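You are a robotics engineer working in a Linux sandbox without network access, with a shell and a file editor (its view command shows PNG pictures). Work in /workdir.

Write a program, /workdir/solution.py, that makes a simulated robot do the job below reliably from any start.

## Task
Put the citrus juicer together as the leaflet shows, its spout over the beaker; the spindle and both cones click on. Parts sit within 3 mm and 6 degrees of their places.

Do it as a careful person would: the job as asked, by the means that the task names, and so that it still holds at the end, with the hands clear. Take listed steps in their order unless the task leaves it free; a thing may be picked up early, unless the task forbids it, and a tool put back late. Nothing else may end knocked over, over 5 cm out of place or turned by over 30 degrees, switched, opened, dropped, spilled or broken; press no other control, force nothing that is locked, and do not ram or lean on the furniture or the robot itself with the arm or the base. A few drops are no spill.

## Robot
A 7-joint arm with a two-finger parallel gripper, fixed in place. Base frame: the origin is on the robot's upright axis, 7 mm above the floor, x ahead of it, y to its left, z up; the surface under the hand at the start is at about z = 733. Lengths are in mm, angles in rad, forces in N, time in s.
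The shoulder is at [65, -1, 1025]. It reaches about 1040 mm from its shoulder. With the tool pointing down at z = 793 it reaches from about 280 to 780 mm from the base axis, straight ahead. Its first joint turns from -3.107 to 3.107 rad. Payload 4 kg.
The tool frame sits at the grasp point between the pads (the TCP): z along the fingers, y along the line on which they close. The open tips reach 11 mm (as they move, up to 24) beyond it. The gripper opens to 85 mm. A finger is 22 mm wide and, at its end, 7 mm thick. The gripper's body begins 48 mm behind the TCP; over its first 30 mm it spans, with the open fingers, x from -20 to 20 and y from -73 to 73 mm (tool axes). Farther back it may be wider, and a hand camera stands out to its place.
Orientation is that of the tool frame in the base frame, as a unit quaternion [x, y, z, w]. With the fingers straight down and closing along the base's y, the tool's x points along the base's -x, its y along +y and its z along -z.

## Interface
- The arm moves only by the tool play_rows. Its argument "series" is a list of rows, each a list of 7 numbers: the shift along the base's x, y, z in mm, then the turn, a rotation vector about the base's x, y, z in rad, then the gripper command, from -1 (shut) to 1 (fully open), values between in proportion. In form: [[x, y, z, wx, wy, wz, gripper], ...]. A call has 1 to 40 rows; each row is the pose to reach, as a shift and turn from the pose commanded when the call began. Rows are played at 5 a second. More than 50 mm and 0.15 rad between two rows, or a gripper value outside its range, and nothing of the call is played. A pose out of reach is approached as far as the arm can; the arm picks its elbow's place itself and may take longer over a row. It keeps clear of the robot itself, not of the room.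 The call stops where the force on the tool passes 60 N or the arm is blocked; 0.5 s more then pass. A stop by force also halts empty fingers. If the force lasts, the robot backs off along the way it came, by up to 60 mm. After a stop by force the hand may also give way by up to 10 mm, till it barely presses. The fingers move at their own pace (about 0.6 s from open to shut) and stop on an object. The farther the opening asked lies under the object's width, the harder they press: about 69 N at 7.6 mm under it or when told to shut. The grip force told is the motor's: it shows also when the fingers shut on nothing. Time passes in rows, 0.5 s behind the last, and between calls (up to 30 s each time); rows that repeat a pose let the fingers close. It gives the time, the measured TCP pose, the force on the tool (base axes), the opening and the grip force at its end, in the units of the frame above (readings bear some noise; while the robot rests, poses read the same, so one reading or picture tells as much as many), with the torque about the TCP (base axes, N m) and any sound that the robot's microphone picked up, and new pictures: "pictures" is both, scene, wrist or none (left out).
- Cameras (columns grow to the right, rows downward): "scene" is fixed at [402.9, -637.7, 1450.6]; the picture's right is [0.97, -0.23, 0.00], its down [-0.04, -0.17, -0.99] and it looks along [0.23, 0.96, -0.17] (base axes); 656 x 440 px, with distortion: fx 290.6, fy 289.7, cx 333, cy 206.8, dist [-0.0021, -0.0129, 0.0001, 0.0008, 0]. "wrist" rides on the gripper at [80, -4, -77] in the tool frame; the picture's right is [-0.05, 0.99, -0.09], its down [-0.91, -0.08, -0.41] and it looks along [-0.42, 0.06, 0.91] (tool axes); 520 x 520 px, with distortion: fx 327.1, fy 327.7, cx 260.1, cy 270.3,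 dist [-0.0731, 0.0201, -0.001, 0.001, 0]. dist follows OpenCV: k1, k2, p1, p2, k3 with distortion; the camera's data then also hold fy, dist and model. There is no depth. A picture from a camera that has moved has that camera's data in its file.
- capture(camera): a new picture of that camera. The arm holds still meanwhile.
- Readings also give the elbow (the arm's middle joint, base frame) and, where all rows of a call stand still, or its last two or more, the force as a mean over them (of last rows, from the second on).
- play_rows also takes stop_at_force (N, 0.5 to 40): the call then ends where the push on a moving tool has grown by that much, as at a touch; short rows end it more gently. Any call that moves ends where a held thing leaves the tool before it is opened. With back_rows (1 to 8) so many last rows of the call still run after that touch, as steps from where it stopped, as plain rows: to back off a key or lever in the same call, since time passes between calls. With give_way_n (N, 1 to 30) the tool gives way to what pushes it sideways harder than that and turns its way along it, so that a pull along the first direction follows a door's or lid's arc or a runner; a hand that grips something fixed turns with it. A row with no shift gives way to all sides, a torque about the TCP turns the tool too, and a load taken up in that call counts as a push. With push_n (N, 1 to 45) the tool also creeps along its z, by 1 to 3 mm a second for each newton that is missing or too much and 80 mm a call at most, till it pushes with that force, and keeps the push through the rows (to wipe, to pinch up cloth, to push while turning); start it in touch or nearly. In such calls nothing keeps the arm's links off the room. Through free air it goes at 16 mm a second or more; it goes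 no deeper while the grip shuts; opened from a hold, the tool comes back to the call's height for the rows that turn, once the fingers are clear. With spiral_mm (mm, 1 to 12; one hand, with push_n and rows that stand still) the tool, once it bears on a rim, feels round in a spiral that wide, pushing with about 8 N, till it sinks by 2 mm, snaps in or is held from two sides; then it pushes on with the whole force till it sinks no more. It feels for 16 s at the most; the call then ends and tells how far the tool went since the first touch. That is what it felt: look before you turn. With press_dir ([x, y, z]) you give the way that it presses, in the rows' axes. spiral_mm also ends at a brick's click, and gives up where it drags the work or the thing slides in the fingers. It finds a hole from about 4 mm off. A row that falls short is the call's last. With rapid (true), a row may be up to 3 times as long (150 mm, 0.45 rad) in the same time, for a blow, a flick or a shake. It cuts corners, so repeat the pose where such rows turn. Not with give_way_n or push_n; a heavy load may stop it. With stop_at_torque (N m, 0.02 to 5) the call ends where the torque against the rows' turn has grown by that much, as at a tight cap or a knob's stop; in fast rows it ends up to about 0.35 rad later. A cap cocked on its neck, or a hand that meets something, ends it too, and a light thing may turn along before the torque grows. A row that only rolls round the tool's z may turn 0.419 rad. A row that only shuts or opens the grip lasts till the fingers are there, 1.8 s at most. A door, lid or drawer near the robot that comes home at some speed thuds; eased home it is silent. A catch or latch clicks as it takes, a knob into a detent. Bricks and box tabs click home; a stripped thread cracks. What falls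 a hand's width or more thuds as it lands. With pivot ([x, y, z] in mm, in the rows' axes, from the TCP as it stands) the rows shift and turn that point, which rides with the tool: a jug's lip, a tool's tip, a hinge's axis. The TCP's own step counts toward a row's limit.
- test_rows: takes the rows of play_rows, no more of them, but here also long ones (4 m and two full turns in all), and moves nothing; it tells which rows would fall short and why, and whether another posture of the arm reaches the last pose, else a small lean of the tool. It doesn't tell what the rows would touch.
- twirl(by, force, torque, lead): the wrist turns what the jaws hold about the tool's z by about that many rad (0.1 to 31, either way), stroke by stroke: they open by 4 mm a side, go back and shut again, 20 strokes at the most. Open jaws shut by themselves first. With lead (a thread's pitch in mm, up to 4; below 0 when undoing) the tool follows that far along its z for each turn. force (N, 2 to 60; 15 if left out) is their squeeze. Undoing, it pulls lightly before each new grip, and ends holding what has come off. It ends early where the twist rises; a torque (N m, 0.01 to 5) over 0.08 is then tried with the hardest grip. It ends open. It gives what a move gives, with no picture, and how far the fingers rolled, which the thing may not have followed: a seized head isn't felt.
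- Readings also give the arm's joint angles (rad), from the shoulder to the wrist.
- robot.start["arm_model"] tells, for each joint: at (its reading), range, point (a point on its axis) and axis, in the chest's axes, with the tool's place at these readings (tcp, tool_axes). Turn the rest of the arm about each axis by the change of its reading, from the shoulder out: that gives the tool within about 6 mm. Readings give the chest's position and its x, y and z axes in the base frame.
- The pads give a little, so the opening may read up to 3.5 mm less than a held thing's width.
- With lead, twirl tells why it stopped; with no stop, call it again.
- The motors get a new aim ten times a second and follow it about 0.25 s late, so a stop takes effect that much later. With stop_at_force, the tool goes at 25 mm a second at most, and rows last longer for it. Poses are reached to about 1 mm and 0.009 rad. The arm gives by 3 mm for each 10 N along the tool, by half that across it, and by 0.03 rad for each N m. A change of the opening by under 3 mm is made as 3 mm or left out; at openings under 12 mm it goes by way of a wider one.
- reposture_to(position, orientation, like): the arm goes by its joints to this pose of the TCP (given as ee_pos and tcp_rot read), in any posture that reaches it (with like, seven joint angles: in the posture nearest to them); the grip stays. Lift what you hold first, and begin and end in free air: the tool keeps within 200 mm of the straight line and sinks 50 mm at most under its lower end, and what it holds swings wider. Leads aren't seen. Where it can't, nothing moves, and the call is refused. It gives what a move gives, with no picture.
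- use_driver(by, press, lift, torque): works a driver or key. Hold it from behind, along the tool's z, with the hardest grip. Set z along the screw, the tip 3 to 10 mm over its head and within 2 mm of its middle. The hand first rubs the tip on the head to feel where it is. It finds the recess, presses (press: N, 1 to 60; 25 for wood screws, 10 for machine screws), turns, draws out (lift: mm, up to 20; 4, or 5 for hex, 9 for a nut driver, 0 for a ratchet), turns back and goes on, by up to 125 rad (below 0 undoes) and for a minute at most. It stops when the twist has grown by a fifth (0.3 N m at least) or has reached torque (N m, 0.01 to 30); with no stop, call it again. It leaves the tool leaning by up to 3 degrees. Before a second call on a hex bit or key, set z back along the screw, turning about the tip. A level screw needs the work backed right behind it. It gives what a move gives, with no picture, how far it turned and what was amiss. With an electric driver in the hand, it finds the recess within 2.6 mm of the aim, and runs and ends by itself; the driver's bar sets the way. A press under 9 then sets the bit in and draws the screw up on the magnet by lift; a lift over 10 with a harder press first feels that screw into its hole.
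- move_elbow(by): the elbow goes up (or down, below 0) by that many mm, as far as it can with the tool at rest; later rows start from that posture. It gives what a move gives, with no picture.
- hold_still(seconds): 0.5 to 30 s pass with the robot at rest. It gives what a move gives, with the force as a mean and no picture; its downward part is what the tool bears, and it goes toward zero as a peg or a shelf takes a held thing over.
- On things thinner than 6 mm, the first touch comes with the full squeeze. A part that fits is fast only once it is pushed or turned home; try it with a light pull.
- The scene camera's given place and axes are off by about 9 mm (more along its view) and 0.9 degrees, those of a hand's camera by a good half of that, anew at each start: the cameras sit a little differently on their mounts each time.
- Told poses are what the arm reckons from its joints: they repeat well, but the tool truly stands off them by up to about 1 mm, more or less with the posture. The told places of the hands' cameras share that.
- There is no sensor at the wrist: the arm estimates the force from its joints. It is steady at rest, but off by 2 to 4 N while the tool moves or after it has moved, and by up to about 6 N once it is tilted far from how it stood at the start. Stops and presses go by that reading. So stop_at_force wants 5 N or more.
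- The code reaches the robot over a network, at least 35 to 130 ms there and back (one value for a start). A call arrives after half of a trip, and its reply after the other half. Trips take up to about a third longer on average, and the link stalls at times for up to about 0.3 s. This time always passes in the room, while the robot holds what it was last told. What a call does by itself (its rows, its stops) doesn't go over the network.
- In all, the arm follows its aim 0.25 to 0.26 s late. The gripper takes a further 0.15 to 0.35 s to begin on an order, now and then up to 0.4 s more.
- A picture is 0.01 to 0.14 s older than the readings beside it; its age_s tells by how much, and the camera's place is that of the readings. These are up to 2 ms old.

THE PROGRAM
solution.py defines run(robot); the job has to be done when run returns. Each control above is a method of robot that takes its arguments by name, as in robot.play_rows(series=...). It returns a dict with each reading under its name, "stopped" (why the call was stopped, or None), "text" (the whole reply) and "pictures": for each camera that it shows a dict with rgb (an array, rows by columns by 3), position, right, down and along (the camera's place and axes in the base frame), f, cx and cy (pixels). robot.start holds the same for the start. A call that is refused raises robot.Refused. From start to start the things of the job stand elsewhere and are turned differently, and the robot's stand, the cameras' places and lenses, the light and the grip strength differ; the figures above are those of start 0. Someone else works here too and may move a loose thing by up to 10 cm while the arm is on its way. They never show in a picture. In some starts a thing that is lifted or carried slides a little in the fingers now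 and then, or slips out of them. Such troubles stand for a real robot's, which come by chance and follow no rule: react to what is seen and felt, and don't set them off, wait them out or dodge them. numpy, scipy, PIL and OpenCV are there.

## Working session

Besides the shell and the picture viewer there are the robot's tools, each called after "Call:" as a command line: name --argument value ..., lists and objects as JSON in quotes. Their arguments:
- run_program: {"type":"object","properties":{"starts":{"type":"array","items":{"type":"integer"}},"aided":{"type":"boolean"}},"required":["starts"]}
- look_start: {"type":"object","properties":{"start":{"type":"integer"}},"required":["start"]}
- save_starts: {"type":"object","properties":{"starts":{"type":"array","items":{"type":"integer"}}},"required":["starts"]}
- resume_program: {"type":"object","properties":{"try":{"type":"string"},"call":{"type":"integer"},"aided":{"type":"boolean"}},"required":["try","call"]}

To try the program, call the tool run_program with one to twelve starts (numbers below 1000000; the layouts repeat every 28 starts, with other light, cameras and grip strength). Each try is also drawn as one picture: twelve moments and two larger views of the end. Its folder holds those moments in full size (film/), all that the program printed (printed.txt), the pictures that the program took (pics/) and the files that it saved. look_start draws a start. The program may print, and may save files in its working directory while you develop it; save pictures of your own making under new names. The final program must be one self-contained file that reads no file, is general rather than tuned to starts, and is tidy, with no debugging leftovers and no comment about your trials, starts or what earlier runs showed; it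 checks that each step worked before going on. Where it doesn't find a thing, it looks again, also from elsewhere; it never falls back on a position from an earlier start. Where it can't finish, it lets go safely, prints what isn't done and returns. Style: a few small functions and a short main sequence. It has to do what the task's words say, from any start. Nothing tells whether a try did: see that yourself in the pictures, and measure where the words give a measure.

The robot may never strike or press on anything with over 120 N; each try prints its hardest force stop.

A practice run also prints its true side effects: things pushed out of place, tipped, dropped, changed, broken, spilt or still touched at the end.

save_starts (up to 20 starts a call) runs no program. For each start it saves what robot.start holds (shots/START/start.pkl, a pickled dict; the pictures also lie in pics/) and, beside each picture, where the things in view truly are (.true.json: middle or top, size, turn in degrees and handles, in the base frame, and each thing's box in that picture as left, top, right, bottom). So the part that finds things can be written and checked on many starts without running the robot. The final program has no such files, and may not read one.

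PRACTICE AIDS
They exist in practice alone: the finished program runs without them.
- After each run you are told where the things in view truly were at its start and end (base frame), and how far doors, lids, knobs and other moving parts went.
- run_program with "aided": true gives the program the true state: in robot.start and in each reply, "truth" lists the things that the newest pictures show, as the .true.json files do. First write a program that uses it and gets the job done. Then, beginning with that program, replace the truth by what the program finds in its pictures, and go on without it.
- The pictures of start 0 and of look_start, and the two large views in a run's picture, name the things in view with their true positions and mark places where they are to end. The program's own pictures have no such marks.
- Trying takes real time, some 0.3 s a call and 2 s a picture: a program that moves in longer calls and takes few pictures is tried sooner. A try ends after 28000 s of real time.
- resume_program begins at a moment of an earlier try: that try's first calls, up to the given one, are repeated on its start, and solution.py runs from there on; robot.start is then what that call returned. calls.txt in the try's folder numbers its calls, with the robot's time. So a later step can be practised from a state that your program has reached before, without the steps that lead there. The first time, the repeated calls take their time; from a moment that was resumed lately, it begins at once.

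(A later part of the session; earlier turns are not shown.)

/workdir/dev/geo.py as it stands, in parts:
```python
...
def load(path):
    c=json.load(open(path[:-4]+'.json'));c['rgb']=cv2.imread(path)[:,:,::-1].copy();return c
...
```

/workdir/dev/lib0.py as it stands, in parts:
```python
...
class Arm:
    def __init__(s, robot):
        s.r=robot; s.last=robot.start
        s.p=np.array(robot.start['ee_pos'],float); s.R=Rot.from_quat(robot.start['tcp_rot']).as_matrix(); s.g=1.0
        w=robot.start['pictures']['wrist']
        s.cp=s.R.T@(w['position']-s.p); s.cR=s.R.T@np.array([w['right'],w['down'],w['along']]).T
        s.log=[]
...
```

```bash
cd /workdir && cat > src/a_geometry.py <<'E'
"""Puts the citrus juicer together in the order of its leaflet.

Every part is modelled as solids of revolution and is found by matching their edges and colour
in the hand camera's pictures. Lengths are in mm, angles in rad, poses are 4x4 matrices.
"""
from dataclasses import dataclass

import cv2
import numpy as np
from scipy.optimize import least_squares
from scipy.spatial.transform import Rotation

X, Y, UP = np.eye(3)


class Trouble(Exception):
    """A step did not work."""


# ---------------------------------------------------------------- geometry

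def pose_of(shift=(0, 0, 0), turn=(0, 0, 0)):
    pose = np.eye(4)
    pose[:3, :3] = cv2.Rodrigues(np.array(turn, float))[0]
    pose[:3, 3] = shift
    return pose


def turned(pose, turn, about=None):
    about = pose[:3, 3] if about is None else about
    return pose_of(about, turn) @ pose_of(-about) @ pose


def raised_to(pose, height):
    return pose_of(UP * max(height - pose[2, 3], 0)) @ pose


def apply(pose, points):
    return points @ pose[:3, :3].T + pose[:3, 3]


def turn_between(start, end):
    return Rotation.from_matrix(end[:3, :3] @ start[:3, :3].T).as_rotvec()


def swing(start, end):
    """The shortest turn that takes one unit vector to another."""
    normal = np.cross(start, end)
    sine = np.linalg.norm(normal)
    return normal / max(sine, 1e-9) * np.arctan2(sine, start @ end)


def tilt_of(pose):
    return np.linalg.norm(swing(pose[:3, 2], UP))


def level(heading):
    return np.array([np.cos(heading), np.sin(heading), np.zeros_like(heading)]).T


def heading_of(vector):
    return np.arctan2(vector[1], vector[0])


def wrap(angle):
    return (angle + np.pi) % (2 * np.pi) - np.pi


def all_round(count):
    return np.arange(count) * 2 * np.pi / count


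def apart(one, other):
    return np.linalg.norm(one[:2, 3] - other[:2, 3])


def grid(half, step):
    """Level shifts that fill a square."""
    ticks = np.arange(-(half // step), half // step + 1) * step
    return np.array([(x, y, 0) for x in ticks for y in ticks], float)


def ramp(value, low, high):
    return np.clip((value - low) / (high - low), 0, 1)


E
cat > src/b_shapes.py <<'E'
# ---------------------------------------------------------------- the parts

class Solid:
    """A solid of revolution, given by its anticlockwise outline of (radius, height) corners."""

    def __init__(self, *corners, shift=(0, 0, 0), turn=(0, 0, 0)):
        self.pose = pose_of(shift, turn)
        self.inverse = np.linalg.inv(self.pose)
        corners = np.array(corners, float)
        sides = np.roll(corners, -1, 0) - corners
        lengths = np.linalg.norm(sides, axis=1)
        slopes = sides / lengths[:, None]
        self.rings = np.array([(*corner, angle, *before, *after)
                               for corner, before, after in zip(corners, np.roll(slopes, 1, 0), slopes)
                               for angle in all_round(int(10 * corner[0] ** 0.5))])
        self.wall = np.array([(*(corner + side * (step + 0.5) / count), *slope)
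                              for corner, side, slope, count in zip(corners, sides, slopes, np.ceil(lengths / 3))
                              for step in np.arange(count)])
        section = cv2.fillPoly(np.zeros((260, 160), np.uint8), [np.int32(corners * 2 + (0.5, 4.5))], 1)
        self.section = cv2.erode(section, np.ones((3, 3))) > 0
        inside = np.argwhere(self.section) / 2 - (2, 0)
        z, r = inside[np.linspace(0, len(inside) - 1, 30).astype(int)].T
        self.core = self.points(r, z, 2.4 * np.arange(30))
        self.hull = self.points(*np.repeat(corners, 16, 0).T, np.tile(all_round(16), len(corners)))
        self.radius = corners[:, 0].max()

    def points(self, r, z, angle):
        return apply(self.pose, level(angle) * r[:, None] + UP * z[:, None])

    def contains(self, points):
        points = apply(self.inverse, points)
        rows = np.clip(points[..., 2] * 2 + 4.5, 0, 259).astype(int)
        columns = np.clip(np.hypot(points[..., 0], points[..., 1]) * 2 + 0.5, 0, 159).astype(int)
        return self.section[rows, columns]

    def edges(self, eye):
        """Short strokes along the creases, and along the silhouette as seen from eye."""
        eye = apply(self.inverse, eye)
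        r, z, angle = self.rings.T[:3]
        sight = np.c_[z - eye[2], level(angle) @ eye - r]
        before, after = self.rings[:, 3:5], self.rings[:, 5:]
        edge = ((before * after).sum(1) < 0.7) | ((before * sight).sum(1) * (after * sight).sum(1) < 0)
        r, z, angle = self.rings[edge, :3].T
        strokes = [(self.points(r, z, angle), self.points(r, z, angle + 0.01))]
        r, z, dr, dz = self.wall.T
        cosine = (dz * r - dr * (z - eye[2])) / (dz * np.hypot(*eye[:2]) + 1e-9)
        r, z, dr, dz, cosine = np.c_[self.wall, cosine][(abs(cosine) < 1) & (r > 0)].T
        for angle in (heading_of(eye) + np.arccos(cosine), heading_of(eye) - np.arccos(cosine)):
            strokes.append((self.points(r, z, angle), self.points(r + dr, z + dz, angle)))
        return np.concatenate(strokes, 1)


class Shape:
    """Solids and straight edges that are fixed to each other; those behind the screens don't show."""

    def __init__(self, colour, *solids, lines=(), screens=()):
        self.colour, self.solids, self.screens = colour, solids, solids + screens
        beads = [np.linspace(*line, int(5 + np.linalg.norm(np.subtract(*line)) / 4)) for line in lines]
        self.strokes = [(line[:-1], line[1:]) for line in beads]
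        self.hull = np.vstack([solid.hull for solid in solids])
        self.core = np.vstack([solid.core for solid in solids])
        self.radius, self.height = solids[0].radius, self.hull[:, 2].max()

    def edges(self, eye):
        strokes = np.concatenate([solid.edges(eye) for solid in self.solids] + self.strokes, 1)
        rays = eye - strokes[0]
        rays /= np.linalg.norm(rays, axis=1)[:, None]
        steps = strokes[0][:, None] + rays[:, None] * np.linspace(1, 12, 56)[:, None] ** 2
        return strokes[:, ~np.any([solid.contains(steps).any(1) for solid in self.screens], axis=0)]


E
cat > src/c_parts.py <<'E'
@dataclass(eq=False)
class Part:
    """A part at the nominal size. Its frame is in the middle of its foot."""
    name: str
    shape: Shape
    seat: tuple = (0, 0, 0)     # where it belongs, in the frame of the base
    guide: "Part" = None        # the part that it is lined up with
    width: float = 0            # between the fingers
    grip: float = 0             # height of the fingertips
    offset: float = 0           # of the grip from the axis
    squeeze: float = 85         # how far under the width the fingers are asked to go
    clicks: bool = False
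    pointer: Shape = None       # what stands out from the round shape along x


HOUSING = Solid((0, 0), (59, 0), (60, 82), (55.7, 98), (55.7, 106), (51.5, 106), (51.5, 98),
                (11, 98), (11, 116), (7, 116), (7, 98), (0, 98))
TRAY = Solid((0, 0), (37, 0), (37, 6), (34.5, 6), (34.5, 11.5), (31.5, 11.5), (31.5, 6), (0, 6), shift=98 * X)
TRAY_SIDES = [((14, 58 * y, 6), (106, 36 * y, 6)) for y in (1, -1)]
NOTCH_SIDES = [((51.5, 7.1 * y, 106), (55.5, 7.7 * y, 106)) for y in (1, -1)]
BASIN = Solid((12, 10), (46, 10), (46, 0), (50, 0), (50, 10), (64, 10), (64, 58), (61, 58), (61, 14),
              (14.7, 14), (14.7, 42), (11.7, 42))
SPOUT = Solid((0, 0), (5.5, 0), (5.5, 27), (0, 27), shift=(64, 0, 20), turn=1.72 * Y)
HUB = Solid((7, 0), (13, 0), (13, 14), (7, 14))
BLADES = [Solid((0, 14), (3, 14), (3, 50), (0, 50), shift=7 * UP, turn=side * np.pi / 2 * Y) for side in (1, -1)]

BASE = Part("juicer base", Shape("blue", HOUSING),
            pointer=Shape("black", TRAY, lines=TRAY_SIDES + NOTCH_SIDES, screens=(HOUSING,)))
DISH = Part("drip dish", Shape("pale", Solid((0, 0), (30, 0), (30, 16), (27.3, 16), (27, 4), (0, 4))),
            (98, 0, 6.5), BASE, width=60, grip=7)
BEAKER = Part("juice beaker", Shape("green", Solid((0, 0), (23.8, 0), (27, 66), (25, 66), (22, 4), (0, 4))),
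              (98, 0, 10.5), DISH, width=54, grip=42, squeeze=6)
RING = Part("seal ring", Shape("orange", Solid((12, 0), (18, 0), (18, 10), (12, 10))),
            (0, 0, 98), BASE, width=36, grip=2.5, squeeze=5)
SPINDLE = Part("drive spindle", Shape("black", Solid((0, 0), (6, 0), (6, 82), (0, 82))),
               (0, 0, 98), BASE, width=12, grip=52, clicks=True)
BOWL = Part("juice bowl", Shape("pale", BASIN), (0, 0, 98), BASE, width=29.5, grip=20,
            pointer=Shape("pale", SPOUT, screens=(BASIN,)))
STRAINER = Part("pulp strainer", Shape("pale", Solid((15.6, 0), (59.5, 0), (60, 23), (66, 23), (66, 26),
                                                     (57.3, 26), (56.7, 3), (15.6, 3))),
                (0, 0, 133), BOWL, width=10, grip=8, offset=61.3)
PADDLE = Part("pulp paddle", Shape("black", HUB), (0, 0, 140), STRAINER, width=26, grip=3,
              pointer=Shape("black", *BLADES, screens=(HUB,)))
LIME_CONE = Part("lime cone", Shape("green", Solid((0, 0), (20.8, 0), (20.8, 9.5), (17.7, 19.5), (12, 30.5),
                                                   (6.4, 38), (2, 42), (0, 42))),
                 (0, 0, 155), STRAINER, width=42, grip=3, clicks=True)
ORANGE_CONE = Part("orange cone", Shape("orange", Solid((0, 0), (28.8, 0), (28.8, 12.6), (23, 30), (17, 41),
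                                                        (8, 51.6), (2.5, 56), (0, 56))),
                   (0, 0, 155), STRAINER, width=58, grip=3, clicks=True)
COVER = Part("dust cover", Shape("pale", Solid((55.5, 6), (64, 6), (64, 9), (55.5, 9)),
                                 Solid((0, 68), (11.5, 68), (11.5, 85), (0, 85))),
             (0, 0, 153), STRAINER, width=24, grip=72)
LEAFLET_ORDER = [DISH, BEAKER, RING, SPINDLE, BOWL, STRAINER, PADDLE, LIME_CONE, ORANGE_CONE, COVER]


E
cat > src/d_vision.py <<'E'
# ---------------------------------------------------------------- seeing

@dataclass
class Calibration:
    """What has to be measured before parts can be told by their size."""
    mount: np.ndarray       # true pose of the hand camera in the frame of its told pose
    scale: float = 1.0      # size of the parts against the nominal size
    table: float = 740.0    # height of the table top


def told_pose(picture):
    pose = np.eye(4)
    pose[:3] = np.transpose([picture[key] for key in ("right", "down", "along", "position")])
    return pose


class View:
    """One picture of the hand camera, less what the given convex bodies cover."""

    def __init__(self, picture, calibration, bodies):
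        self.lens, self.calibration, self.told = picture, calibration, told_pose(picture)
        self.image = cv2.GaussianBlur(picture["rgb"].astype(np.float32), (0, 0), 0.7)
        self.free = np.pad(np.ones(np.subtract(self.image.shape[:2], 8), np.uint8), 4)
        for body in bodies:
            self.hide(body)
        slope = (cv2.Sobel(self.image, -1, 1, 0) + 1j * cv2.Sobel(self.image, -1, 0, 1)) / 8
        power, doubled = (abs(slope) ** 2).sum(2), (slope ** 2).sum(2)
        self.grain = max(np.sqrt(np.median(power)), 0.7)
        real, imaginary, power = (cv2.GaussianBlur(layer, (0, 0), 0.8) for layer in (doubled.real, doubled.imag, power))
        self.edge_field = (real + 1j * imaginary) / (power + (2.5 * self.grain) ** 2)
        red, green, blue = np.log(self.image + 8).transpose(2, 0, 1)
        dark = ramp(np.median(green[self.free > 0]) - green, 0.1, 0.5)
        grey = ramp(abs(red - blue), 0.55, 0.3)
        self.colours = {"blue": ramp(np.minimum(blue, green + 0.1) - red, 0.03, 0.3),
                        "green": ramp(green - blue, 0.2, 0.45) * ramp(green - red, -0.1, 0.05),
                        "orange": ramp(red - blue, 0.4, 0.75) * ramp(red - green, 0.05, 0.25),
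                        "black": grey * dark, "pale": grey * (1 - 0.6 * dark)}

    def camera(self):
        return self.told @ self.calibration.mount

    def project(self, points):
        camera, lens = self.camera(), self.lens
        local = (points - camera[:3, 3]) @ camera[:3, :3]
        depth = np.maximum(local[..., 2], 1)
        x, y = local[..., 0] / depth, local[..., 1] / depth
        k1, k2, p1, p2, _ = lens["dist"]
        r2 = np.minimum(x * x + y * y, 2.5)
        radial = 1 + k1 * r2 + k2 * r2 * r2 + 2 * np.clip(p1 * y + p2 * x, -0.01, 0.01)
        return np.stack([lens["f"] * (x * radial + p2 * r2) + lens["cx"],
                         lens["fy"] * (y * radial + p1 * r2) + lens["cy"]], -1)

    def pixels(self, pose, points, shifts=0):
        """Where points of a shape at that pose show in the picture."""
        return self.project(apply(pose, points * self.calibration.scale) + shifts)

    def index(self, pixels):
        height, width = self.free.shape
        return (np.clip(pixels[..., 1] + 0.5, 0, height - 1).astype(int),
                np.clip(pixels[..., 0] + 0.5, 0, width - 1).astype(int))

    def share_of(self, shape, pose):
        return self.free[self.index(self.pixels(pose, shape.hull))].mean()

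    def hide(self, body):
        outline = cv2.convexHull(np.int32(self.project(body)))
        cv2.fillConvexPoly(self.free, outline, 0)
        cv2.polylines(self.free, [outline], True, 0, 7)

    def outline(self, shape, pose):
        """The edge points of a shape that are in sight: in its frame, as pixels, and their normals."""
        strokes = shape.edges(apply(np.linalg.inv(pose), self.camera()[:3, 3]) / self.calibration.scale)
        pixels, ends = self.pixels(pose, strokes)
        normals = (ends - pixels)[:, ::-1] * (1, -1)
        return strokes[0], pixels, normals / (np.linalg.norm(normals, axis=1)[:, None] + 1e-9)

    def agreement(self, shape, pose, shifts):
        """For each shift of the pose, the shares of the edges and of the body that match and that show."""
        points, _, normals = self.outline(shape, pose)
        if len(points) < 8:
            return np.zeros((4, len(shifts)))
        some = np.linspace(0, len(points) - 1, 80).astype(int)
        edge = self.index(self.pixels(pose, points[some], shifts[:, None]))
        body = self.index(self.pixels(pose, shape.core, shifts[:, None]))
        votes = (self.edge_field[edge] * (normals[some] @ (1, -1j)) ** 2).real
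        return [(votes * self.free[edge]).mean(1), self.free[edge].mean(1),
                (self.colours[shape.colour][body] * self.free[body]).mean(1), self.free[body].mean(1)]

    def pairs(self, shapes, pose, reach):
        """Outline points, each with the picture's edge about within reach pixels, a normal and a weight."""
        points, pixels, normals = map(np.vstack, zip(*(self.outline(shape, pose) for shape in shapes if shape)))
        offsets = np.arange(-2 * reach - 1, 2 * reach + 1.1, 0.5)
        lines = np.float32(pixels[:, None] + offsets[:, None] * normals[:, None])
        colours = cv2.remap(self.image, lines, None, cv2.INTER_CUBIC)
        slope = np.linalg.norm(colours[:, 2:] - colours[:, :-2], axis=2)
        before, here, after = slope[:, :-2], slope[:, 1:-1], slope[:, 2:]
        peaks = (here >= before) & (here > after) & (here > 2.5 * self.grain)
        merit = peaks * np.sqrt(here) * np.exp(-0.5 * (offsets[2:-2] / reach) ** 2)
        best = np.arange(len(points)), merit.argmax(1)
        bend = np.minimum(before[best] - 2 * here[best] + after[best], -1e-6)
        found = pixels + normals * (offsets[2:-2][best[1]] + (before[best] - after[best]) / bend / 4)[:, None]
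        weights = here[best] / np.hypot(here[best], 6 * self.grain)
        keep = peaks.any(1) & (self.free[self.index(pixels)] > 0)
        return points[keep], found[keep], normals[keep], weights[keep]

    def misfit(self, pose, pairs):
        """Distances in pixels between outline points and their edges, with outliers toned down."""
        points, found, normals, weights = pairs
        gaps = ((self.pixels(pose, points) - found) * normals).sum(1)
        return weights * np.sign(gaps) * np.sqrt(np.log1p((gaps / 0.5) ** 2))


def search(shape, views, poses, shifts=np.zeros((1, 3))):
    """Each pose at its best shift, with a score of up to 1; the best comes first."""
    found = [(0.0, poses[0])]
    for pose in poses:
        results = [view.agreement(shape, pose, shifts) for view in views
                   if view.free[view.index(view.pixels(pose, shape.core[::5], shifts[::47, None]))].any()]
        if results:
            edges, edges_shown, body, body_shown = np.sum(results, axis=0)
            scores = edges / (edges_shown + 0.15) * body / (body_shown + 0.05)
            found.append((scores.max(), pose_of(shifts[scores.argmax()]) @ pose))
    return sorted(found, key=lambda entry: -entry[0])


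def refine(shapes, views, pose, slack, frame=None):
    """Fits a pose to the edges; slack is about how far it may shift along and turn about frame's axes."""
    frame = pose_of(pose[:3, 3]) if frame is None else frame
    start, steps = np.linalg.inv(frame) @ pose, np.zeros(6)

    def moved(steps):
        return frame @ pose_of(*(steps * slack).reshape(2, 3)) @ start

    def misfit(steps):
        return np.concatenate([4 * steps] + [view.misfit(moved(steps), pair) for view, pair in zip(views, pairs)])

    for reach in (3, 2, 1.5, 1):
        pairs = [view.pairs(shapes, moved(steps), reach) for view in views]
        steps = least_squares(misfit, steps, max_nfev=15).x
    return moved(steps)


def best_heading(pointer, views, pose):
    """Turns a pose about its own axis till its pointer matches."""
    poses = [pose @ pose_of(turn=UP * angle) for angle in all_round(240)]
    return search(pointer, views, poses)[0][1]


def calibrate(views, base):
    """Fits the camera's mount, the table's height and the parts' size to views of the base; gives its pose."""
    calibration, pairs = views[0].calibration, []
    for view in views:
        sight = view.camera()[:3, 3] - apply(base, 100 * UP)
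        shifts = np.vstack([grid(24, 1.5) + sight * share for share in np.linspace(-0.16, 0.16, 17)])
        alone = search(BASE.shape, [view], [base], shifts)[0][1]
        alone = refine([BASE.shape], [view], alone, (10, 10, 20, 0.02, 0.02, 0))
        pairs.append(view.pairs([BASE.shape], alone, 1.5))

    def adopt(values):
        calibration.mount = pose_of(3 * values[:3], 0.006 * values[3:6])
        calibration.table, calibration.scale = values[8:10]
        return pose_of(values[6:9], UP * values[10])

    def misfit(values):
        pose = adopt(values)
        return np.concatenate([values[:6]] + [view.misfit(pose, pair) for view, pair in zip(views, pairs)])

    values = least_squares(misfit, np.r_[np.zeros(6), base[:3, 3], 1, 0], x_scale="jac", max_nfev=60).x
    for pointer, reach in ((None, 2), (None, 1), (BASE.pointer, 1.5), (BASE.pointer, 1), (BASE.pointer, 1)):
        if pointer and not values[10]:
            values[10] = heading_of(best_heading(pointer, views, adopt(values))[:, 0])
        pairs = [view.pairs([BASE.shape, pointer], adopt(values), reach) for view in views]
        values = least_squares(misfit, values, x_scale="jac", max_nfev=30).x
    return adopt(values)


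E
python - <<'E'
s=open('/workdir/src/d_vision.py').read()
a=s.index("    values = least_squares(misfit, np.r_")
s=s[:a]+'''    def settle(values, shapes):
        for reach in (2, 1.5, 1):
            pairs[:] = [view.pairs(shapes, adopt(values), reach) for view in views]
            values = least_squares(misfit, values, x_scale="jac", max_nfev=30).x
        return values

    values = least_squares(misfit, np.r_[np.zeros(6), base[:3, 3], 1, 0], x_scale="jac", max_nfev=60).x
    values = settle(values, [BASE.shape])
    values[10] = heading_of(best_heading(BASE.pointer, views, adopt(values))[:, 0])
    return adopt(settle(values, [BASE.shape, BASE.pointer]))


'''
open('/workdir/src/d_vision.py','w').write(s)
E
cat > src/e_arm.py <<'E'
# ---------------------------------------------------------------- the arm

SHOULDER = np.array([62.0, 0, 1025])
FULL_SPAN = 722         # from the shoulder to the wrist
FULL_TWIST = 2.75       # of the last joint


def fingertip(opening):
    """How far the fingers reach beyond the TCP."""
    return np.sqrt(57 ** 2 - (opening / 2 - 5) ** 2) - 32.5


def hand_bodies(opening):
    """The fingers, their links, the gripper's body and the cameras, as point sets in the tool frame."""
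    half, tip = opening / 2, fingertip(opening)
    finger = [((-11, half, tip), (11, half + 7, tip - 12)), ((-11, half, tip - 12), (11, half + 14, tip - 40)),
              ((-19, half, tip - 40), (19, half + 30, tip - 60)), ((-20, 0, -48), (20, 45 + half / 2, -90))]
    boxes = [np.multiply(box, (1, side, 1)) for box in finger for side in (1, -1)]
    boxes += [((-38, -38, -70), (38, 38, -160)), ((62, -16, -80), (96, 16, -115)),
              ((-67, -21, -85), (-35, 21, -125)), ((30, -46, -135), (68, 46, -165))]
    return [np.stack(np.meshgrid(*np.linspace(*box, 3).T), -1).reshape(-1, 3) for box in boxes]


def bearing(position):
    return heading_of(position - SHOULDER)


def distance_out(position):
    return np.linalg.norm((position - SHOULDER)[..., :2], axis=-1)


def wrist_span(tool):
    return np.linalg.norm(apply(tool, -310 * UP) - SHOULDER)


def pointing_down(position, heading, lean=0.0):
    """A tool pose with the camera's side toward heading, and the fingers leaning that way."""
    return pose_of(position, UP * heading) @ pose_of(turn=-lean * Y) @ pose_of(turn=np.pi * X)


def within_reach(tool):
    """Leans the tool outward as far as the arm needs."""
    for _ in range(60):
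        if wrist_span(tool) <= FULL_SPAN:
            break
        tool = turned(tool, 0.02 * level(bearing(tool[:3, 3]) - np.pi / 2))
    return tool


def to_polar(tool, twist=0.0):
    """Distance, bearing, height, twist of the last joint (the one near that given) and lean of a tool pose."""
    lean, toward = swing(-UP, tool[:3, 2]), bearing(tool[:3, 3])
    twist += wrap(heading_of(turned(tool, -lean)[:, 0]) - toward - twist)
    return np.array([distance_out(tool[:3, 3]), toward, tool[2, 3], twist, *lean])


def from_polar(distance, toward, height, twist, *lean):
    position = SHOULDER * (1, 1, 0) + distance * level(toward) + height * UP
    return turned(pointing_down(position, toward + twist), lean)


def eased_path(start, end):
    """Poses between two polar poses, round the shoulder, in steps that the arm can take."""
    for count in range(1, 400, 2):
        shares = 0.5 - 0.5 * np.cos(np.linspace(0, np.pi, count + 1))
        path = [within_reach(from_polar(*(start + share * (end - start)))) for share in shares]
        if all(np.linalg.norm((b - a)[:3, 3]) < 40 and np.linalg.norm(turn_between(a, b)) < 0.14
               for a, b in zip(path, path[1:])):
            break
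    return path[1:]


class Arm:
    def __init__(self, robot):
        self.robot, self.reply, self.opening, self.clicked = robot, robot.start, 85, False
        self.camera = np.linalg.inv(self.tool) @ told_pose(robot.start["pictures"]["wrist"])

    @property
    def tool(self):
        return pose_of(self.reply["ee_pos"], Rotation.from_quat(self.reply["tcp_rot"]).as_rotvec())

    @property
    def width(self):
        return self.reply["gripper_width"]

    def play(self, path, **options):
        """Goes through the poses; tells whether a touch ended it."""
        start = self.tool
        for first in range(0, len(path), 40):
            piece = path[first:first + 40]
            rows = [np.r_[(pose - start)[:3, 3], turn_between(start, pose), self.opening / 42.5 - 1].tolist()
                    for pose in piece]
            self.reply, start = self.robot.play_rows(series=rows, **options), piece[-1]
            self.clicked |= any(line.startswith("heard") and ("snap" in line or "click" in line)
                                for line in self.reply["text"].splitlines())
            if "as much as was asked" in self.reply["text"]:
                return True
            if self.reply["stopped"] or "out of reach" in self.reply["text"]:
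                raise Trouble(self.reply["stopped"] or "a pose is out of reach")
        return False

    def go(self, *poses, **options):
        """Moves through free air by way of the poses and comes to rest."""
        stops = [to_polar(self.tool, self.reply["joint angles"][6])] + [to_polar(pose) for pose in poses]
        path = [pose for start, end in zip(stops, stops[1:]) for pose in eased_path(start, end)]
        self.play(path + path[-1:] * 2, **options)

    def feel_down(self, depth, force=8, step=2.0):
        """Goes straight down till a touch; gives the depth that is left."""
        start = self.tool
        depths = np.linspace(0, depth, int(abs(depth) / step) + 2)[1:]
        self.play([pose_of(-UP * down) @ start for down in depths], stop_at_force=force)
        return depth - (start - self.tool)[2, 3]

    def set_fingers(self, opening):
        self.opening = float(np.clip(opening, 0, 85))
        self.play([self.tool] * 4)


E
cat > dev/cal.py <<'E'
import sys,pickle,time,glob
exec(''.join(open(f).read() for f in sorted(glob.glob('/workdir/src/*.py'))))
NAMES={'juicer base':BASE,'drip dish':DISH,'juice beaker':BEAKER,'seal ring':RING,'drive spindle':SPINDLE,'spouted juice bowl':BOWL,'pulp strainer':STRAINER,'pulp paddle':PADDLE,'small lime cone':LIME_CONE,'large orange cone':ORANGE_CONE,'dust cover':COVER}
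def tool_of(r): return pose_of(r['ee_pos'],Rotation.from_quat(r['tcp_rot']).as_rotvec())
def mk(r,C): return View(r['pictures']['wrist'],C,[apply(tool_of(r),b) for b in hand_bodies(r['gripper_width'])[:8]])
def true_pose(t,S):
    a=np.radians(t['yaw']-90*('paddle' not in t['name']));c=np.array([*t['centre'][:2],t['foot_top_z'][0]])
    return pose_of(c-level(a)*S*(37.5 if 'base' in t['name'] else 15 if 'bowl' in t['name'] else 0),UP*a)
def data(s):
    L=pickle.load(open(f'../runs/009_start{s}/log.pkl','rb'));T={}
    for r in L: T.update({t['name']:t for t in r['truth']})
    S=(T['juicer base']['size'][1]+T['pulp strainer']['size'][0]+T['spouted juice bowl']['size'][1]+T['dust cover']['size'][0]+T['juicer base']['size'][0]+T['pulp paddle']['size'][0])/(195+132+158+128+120+100)
    return L,T,S
def draw(v,shs,pose,sz=380,skip=1,pad=10):
    a=np.vstack([v.outline(sh,pose)[1] for sh in shs if sh]);b=np.clip(a,0,520);m=(b.min(0)+b.max(0))/2;k=sz/2/(np.ptp(b,axis=0).max()/2+pad)
    rgb=v.lens['rgb'].copy();rgb[v.free==0,2]=np.minimum(rgb[v.free==0,2],225)+30
    im=cv2.warpAffine(rgb,np.array([[k,0,sz/2-k*m[0]],[0,k,sz/2-k*m[1]]]),(sz,sz),flags=cv2.INTER_CUBIC);im=((im/255)**.65*255).astype(np.uint8)
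    for p in (a[::skip]-m)*k+sz/2: cv2.circle(im,tuple(np.round(p).astype(int)),1,(255,0,0),-1)
    return im
def sheet(out,n,f='m.png'):
    out=list(out)
    while len(out)%n: out.append(out[0]*0)
    cv2.imwrite('/workdir/dev/'+f,np.vstack([np.hstack(out[i:i+n]) for i in range(0,len(out),n)])[:,:,::-1])
E
cat > dev/det.py <<'E'
from cal import *
for s in map(int,sys.argv[1:]):
    L,T,S=data(s);t0=time.time();C=Calibration(np.eye(4));V=[mk(r,C) for r in L[1:]];tp=true_pose(T['juicer base'],S)
    tiles=[pose_of(g+UP*C.table) for g in grid(880,80) if 330<distance_out(g)<820 and abs(bearing(g))<1.8]
    f=sorted([e for v in V[:9] for e in search(BASE.shape,[v],tiles,np.vstack([grid(40,3)+UP*z for z in(-24,0,24)]))[:3]],key=lambda e:-e[0])
    p=f[0][1].copy();p[2,3]=C.table
    print(s,[(round(a,2),round(apart(q,tp))) for a,q in f[:3]],[round(a,2) for a,q in f if apart(q,tp)>60][0],round(time.time()-t0))
    vs=[v for v in V if v.share_of(BASE.shape,p)>.8]
    B=calibrate(vs,p);print(s,len(vs),(B-tp)[:3,3].round(1),round(np.degrees(turn_between(tp,B)[2]),1),round(C.scale/S,4),C.mount[:3,3].round(1),round(time.time()-t0,1))
    pickle.dump((C.mount,C.scale,C.table,B),open(f'cal{s}.pkl','wb'))
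    V=[mk(r,C) for r in L[1:]]
    tiles=[B[:3,3]+g for g in grid(560,80) if np.linalg.norm(g)<560 and 200<distance_out(B[:3,3]+g)<940]
    for n,part in NAMES.items():
        if 'base' in n: continue
        sh=part.shape
        t0=time.time();tp=true_pose(T[n],S)
        f=search(sh,V,[pose_of(t+UP*4*('spindle' in n)) for t in tiles],grid(40,2.5))
        def near(p):
            m=min(T,key=lambda m:np.linalg.norm(p[:2,3]-T[m]['centre'][:2]));return m[-8:] if np.linalg.norm(p[:2,3]-T[m]['centre'][:2])<80 else '?'
        g=[e for e in f if apart(e[1],tp)<6][:1];b=[e for e in f if apart(e[1],tp)>15];b=b[:2]+[e for e in b if near(e[1]) not in [m[-8:] for m in NAMES]][:1]
        h=round(np.degrees(turn_between(tp,best_heading(part.pointer,V,refine([sh],V,g[0][1],(3,3,0,0,0,0))))[2]),1) if part.pointer else ''
        print(f'{n[-8:]:9}',*[f'{a:.2f} {apart(p,tp):.1f}' for a,p in g],h,'|',*[f'{a:.2f} {near(p):8}' for a,p in b],round(time.time()-t0))
E
cd dev; export OMP_NUM_THREADS=1; python det.py 100 101 102 103 > /tmp/a.txt & python det.py 104 105 106 107 > /tmp/b.txt; wait; cat /tmp/a.txt /tmp/b.txt | sed 's/np.float64//g' | sort -s -k1,1
```

```text
 spindle  0.26 1.9  | 0.32 ?        0.31 ?        0.32 ?        4
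 spindle  0.31 0.3  | 0.28 ?        0.23 ?        0.28 ?        4
 spindle  0.09 2.1  | 0.33 ?        0.22 ?        0.33 ?        4
 spindle  0.30 1.1  | 0.19 p paddle 0.19 p paddle 0.10 ?        4
 spindle  0.32 0.9  | 0.27 ?        0.22 ice bowl 0.27 ?        4
 spindle  0.33 0.6  | 0.31 ?        0.30 ?        0.31 ?        3
 spindle  0.33 0.8  | 0.15 ?        0.13 ?        0.15 ?        3
 spindle  0.34 1.0  | 0.19 ?        0.15 ?        0.19 ?        4
100 [((0.55), 5), ((0.53), 11), ((0.4), 15)] 0.2 6
100 9 [-0.8 -0.3 -1. ] -0.1 1.0073 [ 0.8  5.2 -7.6] 12.3
101 [((0.55), 8), ((0.52), 8), ((0.52), 4)] 0.32 7
101 8 [-1.  -0.4 -0.8] -0.3 1.0008 [-3.6 -3.4  0.7] 12.1
102 [((0.32), 14), ((0.31), 9), ((0.26), 9)] 0.03 6
102 9 [ 0.6 -0.  -1.1] -0.4 1.0033 [-2.4 -1.2 -2.7] 11.9
103 [((0.48), 13), ((0.47), 12), ((0.33), 15)] 0.16 7
103 7 [ 0.8  0.1 -1.2] -0.2 1.0012 [ 0.7 -0.7  5.8] 11.2
104 [((0.35), 9), ((0.35), 3), ((0.35), 5)] 0.06 7
104 9 [ 0.7 -0.5 -1. ] 0.4 1.0043 [-1.9 -8.4  3.8] 12.9
105 [((0.64), 2), ((0.63), 14), ((0.48), 11)] 0.36 6
105 6 [-0.1 -0.5 -0.4] 0.2 1.001 [-1.4 -2.1 -4.2] 9.9
106 [((0.59), 17), ((0.51), 24), ((0.44), 23)] 0.28 6
106 7 [ 0.   0.2 -0.2] 0.3 1.0014 [-1.   2.9  3.6] 10.4
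107 [((0.6), 4), ((0.56), 4), ((0.42), 6)] 0.11 6
107 8 [ 0.4  0.  -0.5] -0.4 1.0024 [-0.4  1.1  4.8] 11.1
e beaker  0.64 0.4  | 0.07 ime cone 0.03 ?        0.03 ?        4
e beaker  0.56 1.0  | 0.08 ime cone 0.03 ?        0.03 ?        5
e beaker  0.66 2.0  | 0.09 ime cone 0.04 e beaker 0.01  leaflet 5
e beaker  0.52 1.2  | 0.05 ime cone 0.05 ime cone 0.02  leaflet 4
e beaker  0.69 0.2  | 0.13 ime cone 0.04 e beaker 0.01  leaflet 4
e beaker  0.64 1.0  | 0.14 ime cone 0.13 ime cone 0.01  leaflet 4
e beaker  0.69 1.3  | 0.10 ime cone 0.07 ime cone 0.01 g flower 4
e beaker  0.60 1.1  | 0.09 ime cone 0.04 ?        0.04 ?        4
eal ring  0.52 0.3  | 0.20 nge cone 0.18 nge cone 0.13 g flower 4
eal ring  0.86 2.4  | 0.22 nge cone 0.11 nge cone 0.07 ?        4
eal ring  0.85 1.5  | 0.24 nge cone 0.19  spindle 0.17 g flower 5
eal ring  0.86 1.0  | 0.27 nge cone 0.12  eye nut 0.12  eye nut 4
eal ring  0.82 0.9  | 0.26 nge cone 0.24 nge cone 0.13 ?        4
eal ring  0.76 1.7  | 0.25 nge cone 0.15 nge cone 0.11 ?        3
eal ring  0.81 0.6  | 0.26 nge cone 0.23 nge cone 0.10 ?        3
eal ring  0.84 1.0  | 0.25 nge cone 0.04 ?        0.04 ?        4
ice bowl  0.80 1.8 11.0 | 0.39 cer base 0.39 strainer 0.18 ?        6
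ice bowl  0.81 1.5 2.0 | 0.30 strainer 0.26 cer base 0.17 ?        8
ice bowl  0.72 0.9 114.0 | 0.37 strainer 0.29 cer base 0.19 ?        7
ice bowl  0.79 0.3 -177.5 | 0.37 cer base 0.26 strainer 0.19 ?        6
ice bowl  0.79 1.4 -39.0 | 0.41 cer base 0.30 strainer 0.28 ?        7
ice bowl  0.69 1.2 -78.0 | 0.31 strainer 0.23 ice bowl 0.21 ?        6
ice bowl  0.79 2.2 56.0 | 0.27 cer base 0.23 strainer 0.20 ?        6
ice bowl  0.80 1.2 -77.0 | 0.35 strainer 0.30 cer base 0.21 ?        7
ime cone  0.68 0.7  | 0.43 e beaker 0.08 e beaker 0.05 ?        4
ime cone  0.75 0.6  | 0.41 e beaker 0.30 e beaker 0.05 ?        4
ime cone  0.74 1.6  | 0.46 e beaker 0.36 e beaker 0.02 ?        4
ime cone  0.72 2.0  | 0.32 e beaker 0.19 e beaker 0.01 ?        4
ime cone  0.83 1.9  | 0.47 e beaker 0.25 e beaker 0.01 ?        4
ime cone  0.83 0.9  | 0.47 e beaker 0.02 e beaker 0.01 ?        3
ime cone  0.78 1.7  | 0.46 e beaker 0.31 e beaker 0.09 g flower 3
ime cone  0.76 0.2  | 0.33 e beaker 0.15 e beaker 0.06 ?        3
nge cone  0.69 0.7  | 0.28  spindle 0.21  spindle 0.11 ?        4
nge cone  0.80 2.0  | 0.12 eal ring 0.10  spindle 0.10 ?        4
nge cone  0.84 2.4  | 0.34  spindle 0.26  spindle 0.12 ?        4
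nge cone  0.87 0.7  | 0.18  spindle 0.13 ?        0.13 ?        4
nge cone  0.85 1.0  | 0.15 ?        0.13 ?        0.15 ?        5
nge cone  0.81 0.2  | 0.12 nge cone 0.11 eal ring 0.11 ?        3
nge cone  0.84 1.3  | 0.15  spindle 0.10 eal ring 0.09 ?        3
nge cone  0.72 0.8  | 0.10 eal ring 0.08 eal ring 0.05 ?        4
p paddle  0.53 1.7 1.5 | 0.22 ?        0.21 ?        0.22 ?        6
p paddle  0.49 1.3 -1.0 | 0.23 ?        0.17 eal ring 0.23 ?        6
p paddle  0.38 2.0 -1.0 | 0.19 ?        0.18 ?        0.19 ?        6
p paddle  0.53 1.1 179.5 | 0.14 eal ring 0.12 cer base 0.06 ?        6
p paddle  0.64 0.8 180.0 | 0.32 ?        0.25 ?        0.32 ?        6
p paddle  0.57 0.3 -179.0 | 0.21 ront ear 0.21 ?        0.21 ront ear 5
p paddle  0.47 1.0 180.0 | 0.22 eal ring 0.17 ?        0.17 ?        5
p paddle  0.39 0.4 179.5 | 0.27 eal ring 0.26 eal ring 0.12 ?        5
rip dish  0.76 1.5  | 0.39 strainer 0.35 strainer 0.32 ?        4
rip dish  0.77 0.6  | 0.33 strainer 0.32 strainer 0.29 ?        5
rip dish  0.77 0.9  | 0.35 strainer 0.33 strainer 0.29 ?        5
rip dish  0.76 2.7  | 0.31 ice bowl 0.30 ?        0.30 ?        4
rip dish  0.79 1.4  | 0.35 strainer 0.33 ?        0.33 ?        4
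rip dish  0.78 1.0  | 0.37 strainer 0.34 strainer 0.34 ront ear 4
rip dish  0.73 1.0  | 0.28 ice bowl 0.28 ?        0.28 ?        3
rip dish  0.65 1.4  | 0.37 strainer 0.36 strainer 0.29 ront ear 4
st cover  0.47 1.4  | 0.47 strainer 0.46 ice bowl 0.24 ?        7
st cover  0.48 1.3  | 0.46 ice bowl 0.46 ice bowl 0.25 ?        7
st cover  0.50 1.9  | 0.43 ice bowl 0.42 ice bowl 0.24 ?        7
st cover  0.53 2.8  | 0.51 ice bowl 0.38 ice bowl 0.25 ?        6
st cover  0.51 2.5  | 0.48 ice bowl 0.45 strainer 0.38 ?        7
st cover  0.53 2.1  | 0.49 ice bowl 0.45 strainer 0.26 ?        5
st cover  0.51 1.5  | 0.51 ice bowl 0.38 strainer 0.27 ?        5
st cover  0.67 1.6  | 0.48 ice bowl 0.47 strainer 0.36 ?        6
strainer  0.71 1.4  | 0.48 ice bowl 0.32 cer base 0.24 ?        5
strainer  0.68 2.1  | 0.43 ice bowl 0.42 ice bowl 0.18 ?        6
strainer  0.64 0.4  | 0.40 ice bowl 0.39 ice bowl 0.18 ?        5
strainer  0.57 2.4  | 0.51 ice bowl 0.36 st cover 0.26 ?        5
strainer  0.65 1.0  | 0.45 ice bowl 0.35 cer base 0.29 ?        5
strainer  0.74 2.7  | 0.46 ice bowl 0.29 st cover 0.24  leaflet 4
strainer  0.56 0.8  | 0.53 ice bowl 0.30 st cover 0.27 ?        4
strainer  0.75 1.5  | 0.56 ice bowl 0.53 ice bowl 0.23 ?        5
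```

```bash
cd /workdir/dev && cat > v1.py <<'E'
from cal import *
out=[];o2=[]
for s in range(100,108):
    L,T,S=data(s);K=pickle.load(open(f'cal{s}.pkl','rb'));C=Calibration(*K[:3]);V=[mk(r,C) for r in L[1:]]
    for n,o,k in(('spouted juice bowl',out,3),('drive spindle',o2,4)):
        P=NAMES[n];tp=true_pose(T[n],S)
        for v in sorted(V,key=lambda v:-v.share_of(P.shape,tp))[:k]: o.append(draw(v,[P.shape,P.pointer],tp,320 if k==3 else 240,3,15))
sheet(out,6);sheet(o2,8,'m2.png')
E
python v1.py
```

```text
(no output)
```

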